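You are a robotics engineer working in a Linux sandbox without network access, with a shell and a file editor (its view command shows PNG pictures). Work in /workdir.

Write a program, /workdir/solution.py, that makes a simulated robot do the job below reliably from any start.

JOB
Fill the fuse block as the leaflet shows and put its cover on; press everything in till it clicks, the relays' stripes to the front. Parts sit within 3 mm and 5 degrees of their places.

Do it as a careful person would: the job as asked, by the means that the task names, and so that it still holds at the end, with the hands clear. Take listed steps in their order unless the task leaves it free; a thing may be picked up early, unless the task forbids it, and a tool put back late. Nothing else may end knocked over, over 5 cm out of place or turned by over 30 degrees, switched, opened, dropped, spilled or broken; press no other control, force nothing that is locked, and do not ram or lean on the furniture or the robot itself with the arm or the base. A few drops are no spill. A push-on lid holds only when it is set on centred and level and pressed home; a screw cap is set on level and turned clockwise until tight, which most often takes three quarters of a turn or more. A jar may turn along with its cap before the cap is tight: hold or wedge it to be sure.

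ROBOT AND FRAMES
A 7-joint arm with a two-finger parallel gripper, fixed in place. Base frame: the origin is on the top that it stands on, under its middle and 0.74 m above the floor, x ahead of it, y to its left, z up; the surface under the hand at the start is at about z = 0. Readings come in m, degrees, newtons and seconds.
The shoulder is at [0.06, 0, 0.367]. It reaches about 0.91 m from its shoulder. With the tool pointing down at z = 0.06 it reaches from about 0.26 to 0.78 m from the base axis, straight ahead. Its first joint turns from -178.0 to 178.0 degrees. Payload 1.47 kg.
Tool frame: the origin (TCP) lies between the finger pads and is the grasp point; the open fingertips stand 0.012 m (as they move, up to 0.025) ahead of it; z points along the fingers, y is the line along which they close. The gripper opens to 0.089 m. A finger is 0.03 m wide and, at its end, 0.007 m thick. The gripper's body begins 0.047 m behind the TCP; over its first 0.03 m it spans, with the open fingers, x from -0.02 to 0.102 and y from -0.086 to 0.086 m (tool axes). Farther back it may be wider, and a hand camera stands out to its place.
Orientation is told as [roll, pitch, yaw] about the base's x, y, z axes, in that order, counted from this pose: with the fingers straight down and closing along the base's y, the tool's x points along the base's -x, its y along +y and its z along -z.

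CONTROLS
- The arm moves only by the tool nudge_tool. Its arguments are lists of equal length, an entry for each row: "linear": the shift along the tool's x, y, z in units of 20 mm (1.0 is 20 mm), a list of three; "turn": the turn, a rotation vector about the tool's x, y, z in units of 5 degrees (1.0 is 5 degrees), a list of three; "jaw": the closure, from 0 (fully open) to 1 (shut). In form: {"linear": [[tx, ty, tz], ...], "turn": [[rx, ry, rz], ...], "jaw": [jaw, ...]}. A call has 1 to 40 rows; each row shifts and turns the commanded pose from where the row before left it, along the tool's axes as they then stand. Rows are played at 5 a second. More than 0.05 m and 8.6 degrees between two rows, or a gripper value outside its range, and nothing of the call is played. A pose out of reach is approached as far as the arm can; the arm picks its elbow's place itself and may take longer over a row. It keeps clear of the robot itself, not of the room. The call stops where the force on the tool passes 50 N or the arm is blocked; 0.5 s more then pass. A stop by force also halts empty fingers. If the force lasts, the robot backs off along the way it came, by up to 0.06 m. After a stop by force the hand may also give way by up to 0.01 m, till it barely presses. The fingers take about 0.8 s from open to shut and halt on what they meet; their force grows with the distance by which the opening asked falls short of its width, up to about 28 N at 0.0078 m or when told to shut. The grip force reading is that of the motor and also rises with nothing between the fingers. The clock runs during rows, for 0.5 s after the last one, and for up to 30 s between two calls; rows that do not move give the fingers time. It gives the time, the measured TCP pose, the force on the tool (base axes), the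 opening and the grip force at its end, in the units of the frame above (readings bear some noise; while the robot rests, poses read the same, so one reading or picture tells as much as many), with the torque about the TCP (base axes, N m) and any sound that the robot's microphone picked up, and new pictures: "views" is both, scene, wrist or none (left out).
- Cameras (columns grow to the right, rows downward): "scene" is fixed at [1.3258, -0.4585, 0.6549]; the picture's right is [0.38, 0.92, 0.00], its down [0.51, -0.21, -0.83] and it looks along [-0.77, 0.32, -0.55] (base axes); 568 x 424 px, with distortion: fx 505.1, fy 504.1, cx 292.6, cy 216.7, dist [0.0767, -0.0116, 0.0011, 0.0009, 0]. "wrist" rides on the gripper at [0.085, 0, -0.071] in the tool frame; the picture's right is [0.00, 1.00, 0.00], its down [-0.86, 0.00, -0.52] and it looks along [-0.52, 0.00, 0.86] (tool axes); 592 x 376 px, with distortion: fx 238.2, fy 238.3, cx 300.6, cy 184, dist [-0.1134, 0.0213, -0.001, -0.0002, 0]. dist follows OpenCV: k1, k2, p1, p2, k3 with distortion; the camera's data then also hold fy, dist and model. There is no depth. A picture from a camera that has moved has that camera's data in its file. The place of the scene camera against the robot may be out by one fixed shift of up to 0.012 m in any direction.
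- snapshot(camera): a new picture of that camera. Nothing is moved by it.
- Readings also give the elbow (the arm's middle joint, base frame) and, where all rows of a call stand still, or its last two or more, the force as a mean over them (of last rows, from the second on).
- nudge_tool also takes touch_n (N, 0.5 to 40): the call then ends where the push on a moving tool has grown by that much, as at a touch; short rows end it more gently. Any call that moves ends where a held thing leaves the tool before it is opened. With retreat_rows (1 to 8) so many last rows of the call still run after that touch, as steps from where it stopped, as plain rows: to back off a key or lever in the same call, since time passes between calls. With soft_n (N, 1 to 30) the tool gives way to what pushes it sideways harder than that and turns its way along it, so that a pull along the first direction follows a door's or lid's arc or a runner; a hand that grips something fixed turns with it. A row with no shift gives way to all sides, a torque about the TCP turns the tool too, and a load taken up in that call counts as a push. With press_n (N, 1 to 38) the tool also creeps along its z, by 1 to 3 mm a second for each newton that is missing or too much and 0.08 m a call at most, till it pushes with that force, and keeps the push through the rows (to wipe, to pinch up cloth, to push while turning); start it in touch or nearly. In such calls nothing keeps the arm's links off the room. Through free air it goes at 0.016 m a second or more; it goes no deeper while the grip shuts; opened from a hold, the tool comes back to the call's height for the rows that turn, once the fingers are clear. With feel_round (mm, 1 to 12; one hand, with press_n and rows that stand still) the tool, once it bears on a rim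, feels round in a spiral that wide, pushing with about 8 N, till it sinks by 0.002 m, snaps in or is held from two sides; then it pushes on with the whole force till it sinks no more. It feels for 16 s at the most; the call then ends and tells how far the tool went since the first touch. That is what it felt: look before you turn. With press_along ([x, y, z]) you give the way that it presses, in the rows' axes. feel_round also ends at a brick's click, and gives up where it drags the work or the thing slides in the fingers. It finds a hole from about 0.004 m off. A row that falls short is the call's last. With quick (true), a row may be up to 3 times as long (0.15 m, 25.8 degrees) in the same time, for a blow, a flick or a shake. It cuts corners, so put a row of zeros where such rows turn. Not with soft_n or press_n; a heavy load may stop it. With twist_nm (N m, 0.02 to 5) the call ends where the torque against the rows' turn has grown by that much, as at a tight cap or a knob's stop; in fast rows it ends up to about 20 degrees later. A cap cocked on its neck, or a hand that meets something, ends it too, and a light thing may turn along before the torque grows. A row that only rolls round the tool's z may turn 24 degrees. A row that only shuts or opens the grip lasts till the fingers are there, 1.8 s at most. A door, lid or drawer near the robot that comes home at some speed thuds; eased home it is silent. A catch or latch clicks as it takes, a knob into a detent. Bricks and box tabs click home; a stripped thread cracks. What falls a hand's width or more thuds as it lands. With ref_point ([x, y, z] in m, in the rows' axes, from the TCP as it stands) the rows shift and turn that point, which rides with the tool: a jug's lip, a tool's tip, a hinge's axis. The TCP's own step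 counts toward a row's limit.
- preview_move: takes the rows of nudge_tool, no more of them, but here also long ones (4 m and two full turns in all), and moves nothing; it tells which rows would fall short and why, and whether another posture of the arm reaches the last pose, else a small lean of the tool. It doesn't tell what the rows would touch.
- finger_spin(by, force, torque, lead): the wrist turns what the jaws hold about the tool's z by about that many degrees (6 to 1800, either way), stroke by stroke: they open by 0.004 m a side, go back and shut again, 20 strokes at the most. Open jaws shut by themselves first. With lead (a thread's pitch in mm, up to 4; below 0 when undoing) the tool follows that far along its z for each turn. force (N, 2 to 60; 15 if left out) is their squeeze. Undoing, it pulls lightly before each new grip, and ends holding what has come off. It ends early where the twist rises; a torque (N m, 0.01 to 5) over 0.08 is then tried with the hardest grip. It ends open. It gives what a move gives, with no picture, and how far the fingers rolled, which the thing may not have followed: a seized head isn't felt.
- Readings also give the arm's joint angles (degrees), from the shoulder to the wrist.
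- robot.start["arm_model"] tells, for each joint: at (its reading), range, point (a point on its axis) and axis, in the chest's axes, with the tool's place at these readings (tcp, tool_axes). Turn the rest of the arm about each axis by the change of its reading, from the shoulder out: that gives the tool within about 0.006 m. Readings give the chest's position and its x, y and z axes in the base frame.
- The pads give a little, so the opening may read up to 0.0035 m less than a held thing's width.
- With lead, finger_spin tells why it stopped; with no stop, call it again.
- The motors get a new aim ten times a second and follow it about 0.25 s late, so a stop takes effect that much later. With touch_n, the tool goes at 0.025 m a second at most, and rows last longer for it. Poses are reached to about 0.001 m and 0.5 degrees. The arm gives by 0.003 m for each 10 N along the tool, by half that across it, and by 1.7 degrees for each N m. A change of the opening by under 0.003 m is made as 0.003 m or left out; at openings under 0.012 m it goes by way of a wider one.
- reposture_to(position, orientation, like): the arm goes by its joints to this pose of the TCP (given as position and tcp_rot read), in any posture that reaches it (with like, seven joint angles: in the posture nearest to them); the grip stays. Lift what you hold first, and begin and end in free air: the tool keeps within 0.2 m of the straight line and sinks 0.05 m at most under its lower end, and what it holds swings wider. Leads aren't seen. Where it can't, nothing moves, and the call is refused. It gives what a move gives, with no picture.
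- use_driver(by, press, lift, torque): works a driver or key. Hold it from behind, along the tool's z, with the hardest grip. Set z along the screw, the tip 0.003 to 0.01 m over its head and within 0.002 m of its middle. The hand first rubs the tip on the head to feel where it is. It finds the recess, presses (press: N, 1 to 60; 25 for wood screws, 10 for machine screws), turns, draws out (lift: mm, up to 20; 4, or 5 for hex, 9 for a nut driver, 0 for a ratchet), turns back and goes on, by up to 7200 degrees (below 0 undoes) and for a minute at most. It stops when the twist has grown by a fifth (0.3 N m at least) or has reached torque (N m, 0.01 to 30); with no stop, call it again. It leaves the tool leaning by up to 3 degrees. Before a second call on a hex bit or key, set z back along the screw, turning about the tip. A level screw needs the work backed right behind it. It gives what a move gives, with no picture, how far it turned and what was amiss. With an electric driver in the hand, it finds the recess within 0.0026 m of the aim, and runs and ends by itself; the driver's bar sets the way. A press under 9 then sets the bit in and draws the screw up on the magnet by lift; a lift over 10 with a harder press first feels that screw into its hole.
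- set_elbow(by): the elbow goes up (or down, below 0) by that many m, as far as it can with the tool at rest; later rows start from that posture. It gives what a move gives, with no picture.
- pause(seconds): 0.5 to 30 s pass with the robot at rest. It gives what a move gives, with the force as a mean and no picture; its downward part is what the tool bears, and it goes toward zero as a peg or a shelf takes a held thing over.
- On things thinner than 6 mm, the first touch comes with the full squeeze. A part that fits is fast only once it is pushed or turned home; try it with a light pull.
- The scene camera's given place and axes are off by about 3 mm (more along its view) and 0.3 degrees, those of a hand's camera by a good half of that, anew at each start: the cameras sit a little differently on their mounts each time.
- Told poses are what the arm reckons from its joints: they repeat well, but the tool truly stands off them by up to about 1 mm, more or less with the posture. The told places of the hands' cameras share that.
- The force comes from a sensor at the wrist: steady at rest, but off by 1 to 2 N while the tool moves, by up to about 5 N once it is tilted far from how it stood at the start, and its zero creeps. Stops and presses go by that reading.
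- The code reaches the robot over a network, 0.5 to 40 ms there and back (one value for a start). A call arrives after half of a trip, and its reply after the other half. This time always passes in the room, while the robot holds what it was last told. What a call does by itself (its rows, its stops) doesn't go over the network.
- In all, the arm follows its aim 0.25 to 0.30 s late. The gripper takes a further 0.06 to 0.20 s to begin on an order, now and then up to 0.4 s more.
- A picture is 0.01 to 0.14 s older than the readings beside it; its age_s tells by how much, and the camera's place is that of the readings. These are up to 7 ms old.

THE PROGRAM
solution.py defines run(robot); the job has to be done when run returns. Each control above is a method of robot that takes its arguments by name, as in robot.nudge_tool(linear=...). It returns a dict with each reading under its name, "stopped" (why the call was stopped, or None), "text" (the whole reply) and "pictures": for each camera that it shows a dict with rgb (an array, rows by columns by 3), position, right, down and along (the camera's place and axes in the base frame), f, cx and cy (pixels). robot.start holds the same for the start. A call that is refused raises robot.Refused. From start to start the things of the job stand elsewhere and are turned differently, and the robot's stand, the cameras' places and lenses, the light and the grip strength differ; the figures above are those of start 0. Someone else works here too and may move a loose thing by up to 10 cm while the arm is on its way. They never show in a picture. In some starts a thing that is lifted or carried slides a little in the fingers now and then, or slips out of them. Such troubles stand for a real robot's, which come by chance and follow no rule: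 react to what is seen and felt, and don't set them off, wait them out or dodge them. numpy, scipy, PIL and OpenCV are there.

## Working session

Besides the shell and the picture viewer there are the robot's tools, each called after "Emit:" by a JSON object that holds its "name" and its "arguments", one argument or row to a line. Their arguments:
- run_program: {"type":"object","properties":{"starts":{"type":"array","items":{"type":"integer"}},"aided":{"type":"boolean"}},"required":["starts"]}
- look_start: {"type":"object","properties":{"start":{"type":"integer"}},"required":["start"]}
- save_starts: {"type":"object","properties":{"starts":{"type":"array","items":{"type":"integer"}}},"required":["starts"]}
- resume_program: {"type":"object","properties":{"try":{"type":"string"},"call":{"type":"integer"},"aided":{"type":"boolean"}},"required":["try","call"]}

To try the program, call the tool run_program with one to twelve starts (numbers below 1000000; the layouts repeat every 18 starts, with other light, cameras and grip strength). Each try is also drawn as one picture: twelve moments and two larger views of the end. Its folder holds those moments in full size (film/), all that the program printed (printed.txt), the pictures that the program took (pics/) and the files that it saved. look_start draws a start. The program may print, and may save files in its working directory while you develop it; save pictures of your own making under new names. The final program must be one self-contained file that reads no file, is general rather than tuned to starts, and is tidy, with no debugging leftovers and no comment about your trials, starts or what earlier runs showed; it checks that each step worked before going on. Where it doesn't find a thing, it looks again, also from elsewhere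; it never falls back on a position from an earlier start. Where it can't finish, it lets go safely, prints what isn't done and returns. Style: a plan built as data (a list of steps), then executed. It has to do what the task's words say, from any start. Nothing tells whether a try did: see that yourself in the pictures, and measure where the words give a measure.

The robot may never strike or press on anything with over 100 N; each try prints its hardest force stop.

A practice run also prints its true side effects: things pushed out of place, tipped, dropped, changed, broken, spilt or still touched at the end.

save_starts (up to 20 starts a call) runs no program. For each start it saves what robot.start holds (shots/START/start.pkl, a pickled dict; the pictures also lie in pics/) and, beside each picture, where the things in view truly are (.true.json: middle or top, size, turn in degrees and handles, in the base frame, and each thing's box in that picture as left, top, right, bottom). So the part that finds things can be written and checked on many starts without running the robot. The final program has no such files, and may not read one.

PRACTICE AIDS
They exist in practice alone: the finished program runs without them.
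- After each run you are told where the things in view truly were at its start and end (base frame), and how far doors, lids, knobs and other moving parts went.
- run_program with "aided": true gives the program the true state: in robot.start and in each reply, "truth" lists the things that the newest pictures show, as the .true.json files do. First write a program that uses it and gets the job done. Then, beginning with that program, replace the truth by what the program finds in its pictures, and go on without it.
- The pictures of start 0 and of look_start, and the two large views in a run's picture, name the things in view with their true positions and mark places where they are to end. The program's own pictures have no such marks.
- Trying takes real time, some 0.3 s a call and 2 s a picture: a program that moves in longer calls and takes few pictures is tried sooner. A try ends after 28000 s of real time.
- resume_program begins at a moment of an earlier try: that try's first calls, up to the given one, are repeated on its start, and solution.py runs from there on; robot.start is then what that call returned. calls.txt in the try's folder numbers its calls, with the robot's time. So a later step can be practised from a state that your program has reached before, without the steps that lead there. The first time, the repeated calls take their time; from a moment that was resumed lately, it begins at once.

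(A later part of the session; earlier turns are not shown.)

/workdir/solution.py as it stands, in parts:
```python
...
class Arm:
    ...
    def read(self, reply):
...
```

```bash
cd /workdir; dev/build.sh dev/hook.py dev/t2.py; cat dev/build.sh dev/hook.py dev/t2.py dev/sum.py; python -c "import ast;ast.parse(open('solution.py').read())"
```

```text
#!/bin/sh
cd /workdir; cat src/[0-9]_*.py > core.py
if [ -n "$1" ]; then cat core.py "$@" > solution.py; fi


# ======== development hook (not part of the final program)
import pickle as _pickle, time as _time, builtins as _b, traceback as _tb
_OUT = open('out.txt', 'w')
_LOG, _PICS = [], []
np.set_printoptions(precision=1, suppress=True, linewidth=200)
def log(*a): _b.print('#%d' % len(_LOG), *a, file=_OUT, flush=True)
class _Spy:
    def __init__(s, robot): s._r, s.start, s.Refused, s.truth = robot, robot.start, robot.Refused, robot.start.get('truth')
    def __getattr__(s, name):
        def call(**k):
            try: r = getattr(s._r, name)(**k)
            except s.Refused as e:
                _LOG.append((name, k, None)); log('REFUSED', name, str(e)[:200]); raise
            if r.get('truth'): s.truth = r['truth']
            _LOG.append((name, k, {a: ({n: {x: y for x, y in p.items() if x != 'rgb'} for n, p in b.items()} if a == 'pictures' else b) for a, b in r.items() if a != 'text'}))
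            if name == 'reposture_to':
                dq = np.abs(np.array(r['joint angles']) - k['like']).max()
                if dq > 20 or r['stopped']: log('swing off', dq, r['stopped'], np.array(k['like']), r['joint angles'])
            elif r.get('heard') and 'snap' not in str(r['heard']): log('heard', r['heard'])
            return r
        return call
_picture = Arm.picture
def _pic(s):
    p = _picture(s); p.n = len(_LOG)
    _PICS.append(dict(n=len(_LOG), tool=p.tool, mount=s.mount, told=s.told_mount, opening=p.opening, shot=_LOG[-1][2]['pictures']['wrist'], truth=_LOG[-1][2].get('truth'),
                      png=cv2.imencode('.png', p.rgb.astype(np.uint8)[..., ::-1])[1], tag=getattr(s, 'tag', '')))
    return p
Arm.picture = _pic
_calibrate = calibrate
def calibrate(*a):
    r = _calibrate(*a); e = inverse(a[2]) @ r[2]; h = inverse(r[0]) @ r[1]
    log('calib', len(a[0]), 'bench', r[0][:3, 3].round(2).tolist(), round(heading_of(r[0][:, 0]), 2), 'holder', h[:2, 3], 'mount', e[:3, 3], turn_between(a[2], r[2]).round(2).tolist(), 'agree', r[3])
    return r
def _dump(w):
    _pickle.dump(dict(log=_LOG, pics=_PICS, bench=w.world.bench, holder=w.world.holder, leaflet=w.world.leaflet, white=w.world.white, mount=w.arm.mount), open('log.pkl', 'wb'))

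def _wrap(cls, name, fmt=None):
    f = getattr(cls, name)
    def g(s, *a, **k):
        old = getattr(s.arm, 'tag', ''); s.arm.tag = name
        try: r = f(s, *a, **k)
        finally: s.arm.tag = old
        if fmt: log(name, fmt(s, r, *a))
        return r
    setattr(cls, name, g)
def _b3(s, pose): return apply(inverse(s.world.bench), pose[:3, 3])
def _terr(s, part):
    mid = apply(part.pose, (0, 0, {FUSE: -6.35, RELAY: -5.5, COVER: -20.5}[part.kind]))
    T = [np.array(t['centre']) * 1e3 for t in s.robot.truth or [] if part.kind.name in t['name']]
    return min((mid - c for c in T), key=np.linalg.norm) if T else ''
def _now(): return next(e[2]['t'] for e in _LOG[::-1] if e[2] and 't' in e[2])
_wrap(Looker, 'read_leaflet', lambda s, r: (_b3(s, s.world.leaflet), ''.join(c[:2] for c in s.layout.values()), _now()))
_wrap(Looker, 'survey', lambda s, r: ' '.join('%s%d' % (p.colour, p.sightings) for p in s.world.parts))
_wrap(Looker, 'inspect', lambda s, r, p: '%s %s %s %s%s err %s' % (r, p.colour, rest_of(p.pose), _b3(s, p.pose), ' LEAN' * p.leaning, _terr(s, p)))
_wrap(Worker, 'pick', lambda s, r, p, t: 'w%.0f/%.1f lean %.0f final %s goal %s d %s' % (t.grasp.width, s.arm.width, np.degrees(np.arcsin(-t.pick.pose[2, 0])), t.final, rest_of(t.goal), s.grasp.tool[:3, 3] - t.grasp.tool[:3, 3]))
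for _n in ('stands_in', 'set_down', 'press_home', 'plug_in', 'recover'): _wrap(Worker, _n, (lambda s, r, *a: r) if _n == 'stands_in' else None)
_wrap(Worker, 'sink', lambda s, r, seat, f: '%d %s' % (f, (inverse(seat) @ s.held_pose())[:3, 3] if f == 4 else round(r, 1)))
_wrap(Worker, 'drag', lambda s, r, p, m: _b3(s, p.pose))
_wrap(Worker, 'fit', lambda s, r, k: '%s DONE t=%.0f' % (k.name, _now()))
_st = still_there
def still_there(picture, colour, pose):
    r = _st(picture, colour, pose); _PICS[-1].update(expected=pose, colour=colour)
    log('  there', r, 'clar %.2f' % clarity(picture, KIND_OF[colour], pose), 'share %.2f' % (colour_share(picture, colour, pose[None])[0] if colour in picture.shares else -1))
    return r
_shift = Arm.shift
def _sh(s, by, **k):
    f0 = s.force; r = _shift(s, by, **k); tag = getattr(s, 'tag', '')
    if tag == 'set_down' and k.get('touch'): log('  down', r, 'z %.1f' % _W[0].held_pose()[2, 3], 'F', s.force - f0)
    if tag == 'press_home': _PR.append('%.1f/%.0f%s' % (s.pose[2, 3] - tip_z(0), s.force[2], '*' * bool(_LOG[-1][2].get('heard'))))
    if tag == 'press_home' and k.get('touch') == 2.5: log('  press', ' '.join(_PR)); _PR.clear()
    return r
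Arm.shift = _sh; _PR = []; _W = []
_STATES = {}
_adv = Worker.advance
def _a(s, socket, margin):
    _STATES[len(_LOG)] = _pickle.dumps((socket.name, s.world, {k.name: v for k, v in s.layout.items()}, s.arm.mount, s.arm.told_mount, s.arm.opening, s.near) if 0 else
        (socket.name, [(p.colour, p.pose, p.range, p.sightings, p.leaning, p.seated) for p in s.world.parts], {k.name: v for k, v in s.layout.items()}, s.arm.opening, s.near))
    return _adv(s, socket, margin)
Worker.advance = _a
_init = Looker.__init__
def _i(s, robot): _init(s, robot); _W.append(s)
Looker.__init__ = _i
_run = run
def run(robot):
    try: _run(_Spy(robot))
    except Exception: log(_tb.format_exc())
    _pickle.dump([(p.colour, p.pose, p.seated) for p in _W[0].world.parts], open('parts.pkl', 'wb'))
    _pickle.dump(_STATES, open('states.pkl', 'wb'))
    _dump(_W[0]); log('END', _now())
print = lambda *a: log('PRINT', *a)
# usage: sum.py run... : compact summary of out.txt
import sys,re,glob
for pat in sys.argv[1:]:
  for d in sorted(glob.glob('runs/'+pat+'*'),key=lambda d:(d[:8],int(d.split('start')[1]))):
    out=[];n=0
    try: lines=open(d+'/out.txt').read().split('\n')
    except OSError: print(d,'no out');continue
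    for l in lines:
        w=l.split()
        if len(w)<2: continue
        if not w[0].startswith('#'): out.append('\n'+l[:150]);continue
        if w[1]=='sink' and w[2] in('4','5','8'): n+=1
        elif w[1]=='pick': out.append('.')
        elif w[1]=='drag': out.append('D')
        elif w[1]=='fit': out.append('%s%s '%(w[2],'(%d)'%n if n>1 else ''));n=0
        elif w[1]=='PRINT': out.append('[%s %s]'%(w[0],re.sub('Trying again: |the ','',' '.join(w[2:]))[:48]))
        elif w[1]=='END': out.append('END '+w[2])
        elif w[1]=='Traceback': out.append('\nTraceback')
    print(d[5:],''.join(out))
```

Emit:
{"name": "run_program", "arguments": {
  "starts": [18,19,21,22,24,32]
}}

```text
start 18: the program ran to its end; ended at 1096 s after 669 calls; force stops 3, the hardest at 50 N; side effects: none; picture: runs/017_start18/film.png
truly, at the start (base frame, m): blade fuse middle [0.264, -0.256, 0.004], turned 10.0 degrees; blade fuse middle [0.383, -0.093, 0.008], turned -26.0 degrees; blade fuse middle [0.158, 0.03, 0.004], turned -9.0 degrees; blade fuse middle [0.476, -0.016, 0.004], turned -106.0 degrees; blade fuse middle [0.541, 0.043, 0.004], turned -14.0 degrees; blade fuse middle [0.436, -0.243, 0.004], turned 43.0 degrees; blade fuse middle [0.57, -0.228, 0.004], turned 41.0 degrees; blade fuse middle [0.428, 0.037, 0.004], turned -49.0 degrees; plug-in relay middle [0.753, -0.11, 0.014], turned 122.0 degrees; plug-in relay middle [0.675, -0.008, 0.025], turned 0.0 degrees; plug-in relay middle [0.675, -0.07, 0.025], turned 0.0 degrees; fuse cover middle [0.875, -0.013, 0.03], turned 83.0 degrees
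truly, at the end (base frame, m): blade fuse middle [0.56, -0.142, 0.032], turned 180.0 degrees; blade fuse middle [0.48, -0.106, 0.033], turned 180.0 degrees; blade fuse middle [0.48, -0.142, 0.032], turned 180.0 degrees; blade fuse middle [0.56, -0.106, 0.032], turned 180.0 degrees; blade fuse middle [0.44, -0.142, 0.033], turned 180.0 degrees; blade fuse middle [0.52, -0.106, 0.033], turned 180.0 degrees; blade fuse middle [0.52, -0.142, 0.033], turned 180.0 degrees; blade fuse middle [0.44, -0.106, 0.032], turned 180.0 degrees; plug-in relay middle [0.446, -0.064, 0.035], turned 0.0 degrees; plug-in relay middle [0.5, -0.064, 0.035], turned 0.0 degrees; plug-in relay middle [0.554, -0.064, 0.035], turned 0.0 degrees; fuse cover middle [0.5, -0.1, 0.05], turned -180.0 degrees; leaflet middle [0.485, 0.196, 0.133], turned 4.0 degrees

start 19: the program ran to its end; ended at 1007 s after 584 calls; force stops 1, the hardest at 50 N; side effects: none; picture: runs/017_start19/film.png
truly, at the start (base frame, m): blade fuse middle [0.442, 0.31, 0.004], turned -86.0 degrees; blade fuse middle [0.378, -0.049, 0.004], turned 89.0 degrees; blade fuse middle [0.338, 0.203, 0.004], turned 107.0 degrees; blade fuse middle [0.58, 0.078, 0.004], turned -17.0 degrees; blade fuse middle [0.684, 0.071, 0.004], turned 176.0 degrees; blade fuse middle [0.34, 0.114, 0.004], turned -47.0 degrees; blade fuse middle [0.583, 0.354, 0.004], turned -121.0 degrees; blade fuse middle [0.519, 0.31, 0.004], turned 145.0 degrees; plug-in relay middle [0.213, 0.122, 0.014], turned 37.0 degrees; plug-in relay middle [0.366, -0.118, 0.025], turned -135.0 degrees; plug-in relay middle [0.322, -0.074, 0.025], turned -135.0 degrees; fuse cover middle [0.161, -0.169, 0.03], turned 110.0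 degrees
truly, at the end (base frame, m): blade fuse middle [0.463, 0.118, 0.033], turned 45.0 degrees; blade fuse middle [0.434, 0.089, 0.033], turned 45.0 degrees; blade fuse middle [0.409, 0.115, 0.033], turned -135.0 degrees; blade fuse middle [0.378, 0.033, 0.033], turned 45.0 degrees; blade fuse middle [0.437, 0.143, 0.033], turned 45.0 degrees; blade fuse middle [0.406, 0.061, 0.033], turned 45.0 degrees; blade fuse middle [0.381, 0.087, 0.032], turned -135.0 degrees; blade fuse middle [0.352, 0.058, 0.033], turned -135.0 degrees; plug-in relay middle [0.488, 0.084, 0.035], turned -134.0 degrees; plug-in relay middle [0.45, 0.045, 0.035], turned -135.0 degrees; plug-in relay middle [0.412, 0.007, 0.036], turned -135.0 degrees; fuse cover middle [0.424, 0.071, 0.05], turned -135.0 degrees

start 21: the program ran to its end; ended at 448 s after 306 calls; force stops 0; side effects: none; picture: runs/017_start21/film.png
truly, at the start (base frame, m): blade fuse middle [0.328, 0.096, 0.004], turned -105.0 degrees; blade fuse middle [0.166, -0.006, 0.004], turned -147.0 degrees; blade fuse middle [0.258, 0.14, 0.004], turned 12.0 degrees; blade fuse middle [0.297, -0.156, 0.004], turned -112.0 degrees; blade fuse middle [0.562, -0.178, 0.004], turned -90.0 degrees; blade fuse middle [0.423, 0.058, 0.004], turned -113.0 degrees; blade fuse middle [0.438, -0.179, 0.004], turned 7.0 degrees; blade fuse middle [0.522, 0.072, 0.004], turned -154.0 degrees; plug-in relay middle [0.675, -0.082, 0.025], turned 0.0 degrees; plug-in relay middle [0.589, 0.06, 0.014], turned -165.0 degrees; plug-in relay middle [0.675, -0.02, 0.025], turned 0.0 degrees; fuse cover middle [0.847, -0.048, 0.03], turned 108.0 degrees; leaflet middle [0.523, 0.245, 0.133], turned -4.0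 degrees
truly, at the end (base frame, m): blade fuse middle [0.328, 0.096, 0.004], turned -105.0 degrees; blade fuse middle [0.166, -0.006, 0.004], turned -147.0 degrees; blade fuse middle [0.258, 0.14, 0.004], turned 12.0 degrees; blade fuse middle [0.297, -0.156, 0.004], turned -112.0 degrees; blade fuse middle [0.562, -0.178, 0.004], turned -90.0 degrees; blade fuse middle [0.423, 0.058, 0.004], turned -113.0 degrees; blade fuse middle [0.438, -0.179, 0.004], turned 7.0 degrees; blade fuse middle [0.44, -0.056, 0.033], turned 180.0 degrees; plug-in relay middle [0.446, -0.014, 0.035], turned 0.0 degrees; plug-in relay middle [0.5, -0.014, 0.035], turned 0.0 degrees; plug-in relay middle [0.554, -0.014, 0.035], turned 0.0 degrees; fuse cover middle [0.847, -0.048, 0.03], turned 108.0 degrees

start 22: the program ran to its end; ended at 933 s after 562 calls; force stops 1, the hardest at 50 N; side effects: none; picture: runs/017_start22/film.png
truly, at the start (base frame, m): blade fuse middle [0.392, -0.425, 0.004], turned 19.0 degrees; blade fuse middle [0.229, -0.591, 0.004], turned -46.0 degrees; blade fuse middle [0.256, -0.314, 0.004], turned 10.0 degrees; blade fuse middle [0.13, -0.492, 0.004], turned -69.0 degrees; blade fuse middle [0.041, -0.407, 0.004], turned 121.0 degrees; blade fuse middle [-0.086, -0.296, 0.004], turned 65.0 degrees; blade fuse middle [0.008, -0.238, 0.004], turned -87.0 degrees; blade fuse middle [0.257, -0.137, 0.004], turned 127.0 degrees; plug-in relay middle [0.225, -0.694, 0.014], turned -77.0 degrees; plug-in relay middle [0.436, -0.518, 0.025], turned -45.0 degrees; plug-in relay middle [0.392, -0.562, 0.025], turned -45.0 degrees; fuse cover middle [0.465, -0.686, 0.03], turned -117.0 degrees; leaflet middle [0.494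, -0.273, 0.133], turned -45.0 degrees
truly, at the end (base frame, m): blade fuse middle [0.201, -0.422, 0.032], turned 135.0 degrees; blade fuse middle [0.229, -0.45, 0.032], turned 135.0 degrees; blade fuse middle [0.258, -0.478, 0.032], turned 135.0 degrees; blade fuse middle [0.286, -0.507, 0.033], turned 135.0 degrees; blade fuse middle [0.175, -0.447, 0.032], turned 135.0 degrees; blade fuse middle [0.204, -0.475, 0.033], turned 135.0 degrees; blade fuse middle [0.232, -0.504, 0.033], turned 135.0 degrees; blade fuse middle [0.26, -0.532, 0.033], turned 135.0 degrees; plug-in relay middle [0.235, -0.396, 0.035], turned -45.0 degrees; plug-in relay middle [0.273, -0.434, 0.036], turned -45.0 degrees; plug-in relay middle [0.311, -0.472, 0.035], turned -46.0 degrees; fuse cover middle [0.247, -0.46, 0.05], turned -45.0 degrees; leaflet middle [0.494, -0.273, 0.133], turned -45.0 degrees

start 24: the program ran to its end; ended at 1322 s after 785 calls; force stops 1, the hardest at 50 N; side effects: none; picture: runs/017_start24/film.png
truly, at the start (base frame, m): blade fuse middle [0.542, -0.139, 0.004], turned 149.0 degrees; blade fuse middle [0.718, -0.23, 0.004], turned -11.0 degrees; blade fuse middle [0.386, -0.403, 0.004], turned -101.0 degrees; blade fuse middle [0.656, -0.359, 0.004], turned 43.0 degrees; blade fuse middle [0.476, -0.177, 0.004], turned -113.0 degrees; blade fuse middle [0.46, -0.282, 0.006], turned 156.0 degrees; blade fuse middle [0.328, -0.389, 0.004], turned 87.0 degrees; blade fuse middle [0.476, -0.343, 0.004], turned 67.0 degrees; plug-in relay middle [0.192, -0.101, 0.014], turned -90.0 degrees; plug-in relay middle [0.207, -0.389, 0.014], turned 70.0 degrees; plug-in relay middle [0.175, -0.28, 0.025], turned 180.0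 degrees; fuse cover middle [-0.012, -0.261, 0.03], turned 47.0 degrees; leaflet middle [0.318, -0.546, 0.133], turned 178.0 degrees
truly, at the end (base frame, m): blade fuse middle [0.29, -0.208, 0.033], turned 180.0 degrees; blade fuse middle [0.37, -0.244, 0.033], turned 0.0 degrees; blade fuse middle [0.37, -0.208, 0.033], turned 180.0 degrees; blade fuse middle [0.33, -0.208, 0.033], turned 180.0 degrees; blade fuse middle [0.41, -0.208, 0.032], turned 180.0 degrees; blade fuse middle [0.33, -0.244, 0.033], turned 0.0 degrees; blade fuse middle [0.29, -0.244, 0.033], turned 0.0 degrees; blade fuse middle [0.41, -0.244, 0.033], turned 0.0 degrees; plug-in relay middle [0.404, -0.286, 0.035], turned -180.0 degrees; plug-in relay middle [0.35, -0.286, 0.035], turned -180.0 degrees; plug-in relay middle [0.296, -0.286, 0.035], turned -180.0 degrees; fuse cover middle [0.35, -0.25, 0.05], turned 180.0 degrees

start 32: the program ran to its end; ended at 902 s after 542 calls; force stops 2, the hardest at 50 N; side effects: none; picture: runs/017_start32/film.png
truly, at the start (base frame, m): blade fuse middle [0.499, 0.339, 0.004], turned 106.0 degrees; blade fuse middle [0.532, -0.042, 0.004], turned 168.0 degrees; blade fuse middle [0.577, 0.071, 0.004], turned -9.0 degrees; blade fuse middle [0.63, 0.023, 0.004], turned 47.0 degrees; blade fuse middle [0.369, 0.192, 0.004], turned -2.0 degrees; blade fuse middle [0.599, 0.332, 0.004], turned -134.0 degrees; blade fuse middle [0.694, 0.242, 0.004], turned -22.0 degrees; blade fuse middle [0.675, 0.092, 0.004], turned -113.0 degrees; plug-in relay middle [0.278, -0.03, 0.025], turned -135.0 degrees; plug-in relay middle [0.453, -0.123, 0.014], turned -57.0 degrees; plug-in relay middle [0.322, -0.074, 0.025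], turned -135.0 degrees; fuse cover middle [0.17, -0.163, 0.03], turned -172.0 degrees
truly, at the end (base frame, m): blade fuse middle [0.352, 0.058, 0.033], turned -135.0 degrees; blade fuse middle [0.434, 0.089, 0.032], turned 45.0 degrees; blade fuse middle [0.406, 0.061, 0.032], turned 45.0 degrees; blade fuse middle [0.378, 0.033, 0.033], turned 45.0 degrees; blade fuse middle [0.437, 0.143, 0.032], turned 45.0 degrees; blade fuse middle [0.409, 0.115, 0.032], turned 45.0 degrees; blade fuse middle [0.381, 0.087, 0.032], turned 45.0 degrees; blade fuse middle [0.463, 0.118, 0.033], turned 45.0 degrees; plug-in relay middle [0.488, 0.084, 0.035], turned -135.0 degrees; plug-in relay middle [0.45, 0.045, 0.035], turned -135.0 degrees; plug-in relay middle [0.412, 0.007, 0.035], turned -135.0 degrees; fuse cover middle [0.424, 0.071, 0.05], turned 45.0 degrees
```

```bash
cd /workdir; python dev/sum.py 017; tail -40 runs/017_start21/out.txt | cut -c1-220
```

```text
017_start18 ...R1 .R2(3) .R3 .F1 ..F2 .F3 [#305 orange fuse is no longer where it was.]..F4 ..F5 D..F6 ..F7 .F8 .[#609 arm was stopped: held thing left tool; commanded]D.block END 1096.1
017_start19 ...R1 .R2 .R3 .F1 D[#211 hand met something on its way down.][#221 hand met something on its way down.]..F2 ..F3 .F4 .F5(2) .F6 .F7(3) ..F8(2) D.block END 1007.0
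017_start21 .R1 ...R2 .R3 ..F1 [#214 blue fuse cannot be got at.][#217 blue fuse cannot be got at.][#220 blue fuse cannot be got at.][#223 blue fuse cannot be got at.][#226 blue fuse cannot be got at.][#229 blue fuse cannot be got at.][#232 blue fuse cannot be got at.][#235 blue fuse cannot be got at.][#238 blue fuse cannot be got at.][#241 blue fuse cannot be got at.][#244 blue fuse cannot be got at.][#247 blue fuse cannot be got at.][#250 blue fuse cannot be got at.][#253 blue fuse cannot be got at.][#256 blue fuse cannot be got at.][#259 blue fuse cannot be got at.][#262 blue fuse cannot be got at.][#265 blue fuse cannot be got at.][#268 blue fuse cannot be got at.][#271 blue fuse cannot be got at.][#274 blue fuse cannot be got at.][#277 blue fuse cannot be got at.][#280 blue fuse cannot be got at.][#283 blue fuse cannot be got at.][#286 blue fuse cannot be got at.][#289 blue fuse cannot be got at.][#292 blue fuse cannot be got at.][#295 blue fuse cannot be got at.][#298 blue fuse cannot be got at.][#301 blue fuse cannot be got at.][#301 Stopped: it took too many tries. Not done: fit f]END 447.9
017_start22 ..R1 .R2 .R3 ..F1 ..F2 ..F3 .F4 .F5(2) .F6 .F7 ..F8 .block END 933.1
017_start24 ...R1 ...R2 .R3 ..F1(2) ..F2 [#319 yellow fuse was not gripped.][#331 yellow fuse is no longer where it was.]..F3 .[#399 arm found no way.].[#424 arm found no way.].[#442 arm found no way.].[#467 arm found no way.].[#492 arm found no way.].[#510 arm found no way.].F4 ..F5 .F6 ..F7 .F8 .block END 1321.5
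017_start32 .R1 ..R2 .R3 .F1 .F2 .F3 ..F4 ..F5 .F6(2) .F7 ..F8(2) D.block END 902.3
#247 inspect True blue lying [-338.7   49.1    4.5] err 
#247 PRINT Trying again: the blue fuse cannot be got at.
#250 inspect True blue lying [-338.7   49.1    4.5] err 
#250 PRINT Trying again: the blue fuse cannot be got at.
#253 inspect True blue lying [-338.7   49.1    4.5] err 
#253 PRINT Trying again: the blue fuse cannot be got at.
#256 inspect True blue lying [-338.7   49.1    4.5] err 
#256 PRINT Trying again: the blue fuse cannot be got at.
#259 inspect True blue lying [-338.6   49.     4.5] err 
#259 PRINT Trying again: the blue fuse cannot be got at.
#262 inspect True blue lying [-338.6   49.1    4.5] err 
#262 PRINT Trying again: the blue fuse cannot be got at.
#265 inspect True blue lying [-338.6   49.1    4.5] err 
#265 PRINT Trying again: the blue fuse cannot be got at.
#268 inspect True blue lying [-338.7   49.1    4.5] err 
#268 PRINT Trying again: the blue fuse cannot be got at.
#271 inspect True blue lying [-338.7   49.1    4.5] err 
#271 PRINT Trying again: the blue fuse cannot be got at.
#274 inspect True blue lying [-338.7   49.     4.5] err 
#274 PRINT Trying again: the blue fuse cannot be got at.
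#277 inspect True blue lying [-338.7   49.1    4.5] err 
#277 PRINT Trying again: the blue fuse cannot be got at.
#280 inspect True blue lying [-338.7   49.     4.5] err 
#280 PRINT Trying again: the blue fuse cannot be got at.
#283 inspect True blue lying [-338.7   49.1    4.5] err 
#283 PRINT Trying again: the blue fuse cannot be got at.
#286 inspect True blue lying [-338.7   49.1    4.5] err 
#286 PRINT Trying again: the blue fuse cannot be got at.
#289 inspect True blue lying [-338.7   49.1    4.5] err 
#289 PRINT Trying again: the blue fuse cannot be got at.
#292 inspect True blue lying [-338.8   49.1    4.5] err 
#292 PRINT Trying again: the blue fuse cannot be got at.
#295 inspect True blue lying [-338.6   49.1    4.5] err 
#295 PRINT Trying again: the blue fuse cannot be got at.
#298 inspect True blue lying [-338.8   49.     4.5] err 
#298 PRINT Trying again: the blue fuse cannot be got at.
#301 inspect True blue lying [-338.6   49.1    4.5] err 
#301 PRINT Trying again: the blue fuse cannot be got at.
#301 PRINT Stopped: it took too many tries. Not done: fit the fuse in F2, fit the fuse in F3, fit the fuse in F4, fit the fuse in F5, fit the fuse in F6, fit the fuse in F7, fit the fuse in F8, put the cover on.
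#306 END 447.9
```

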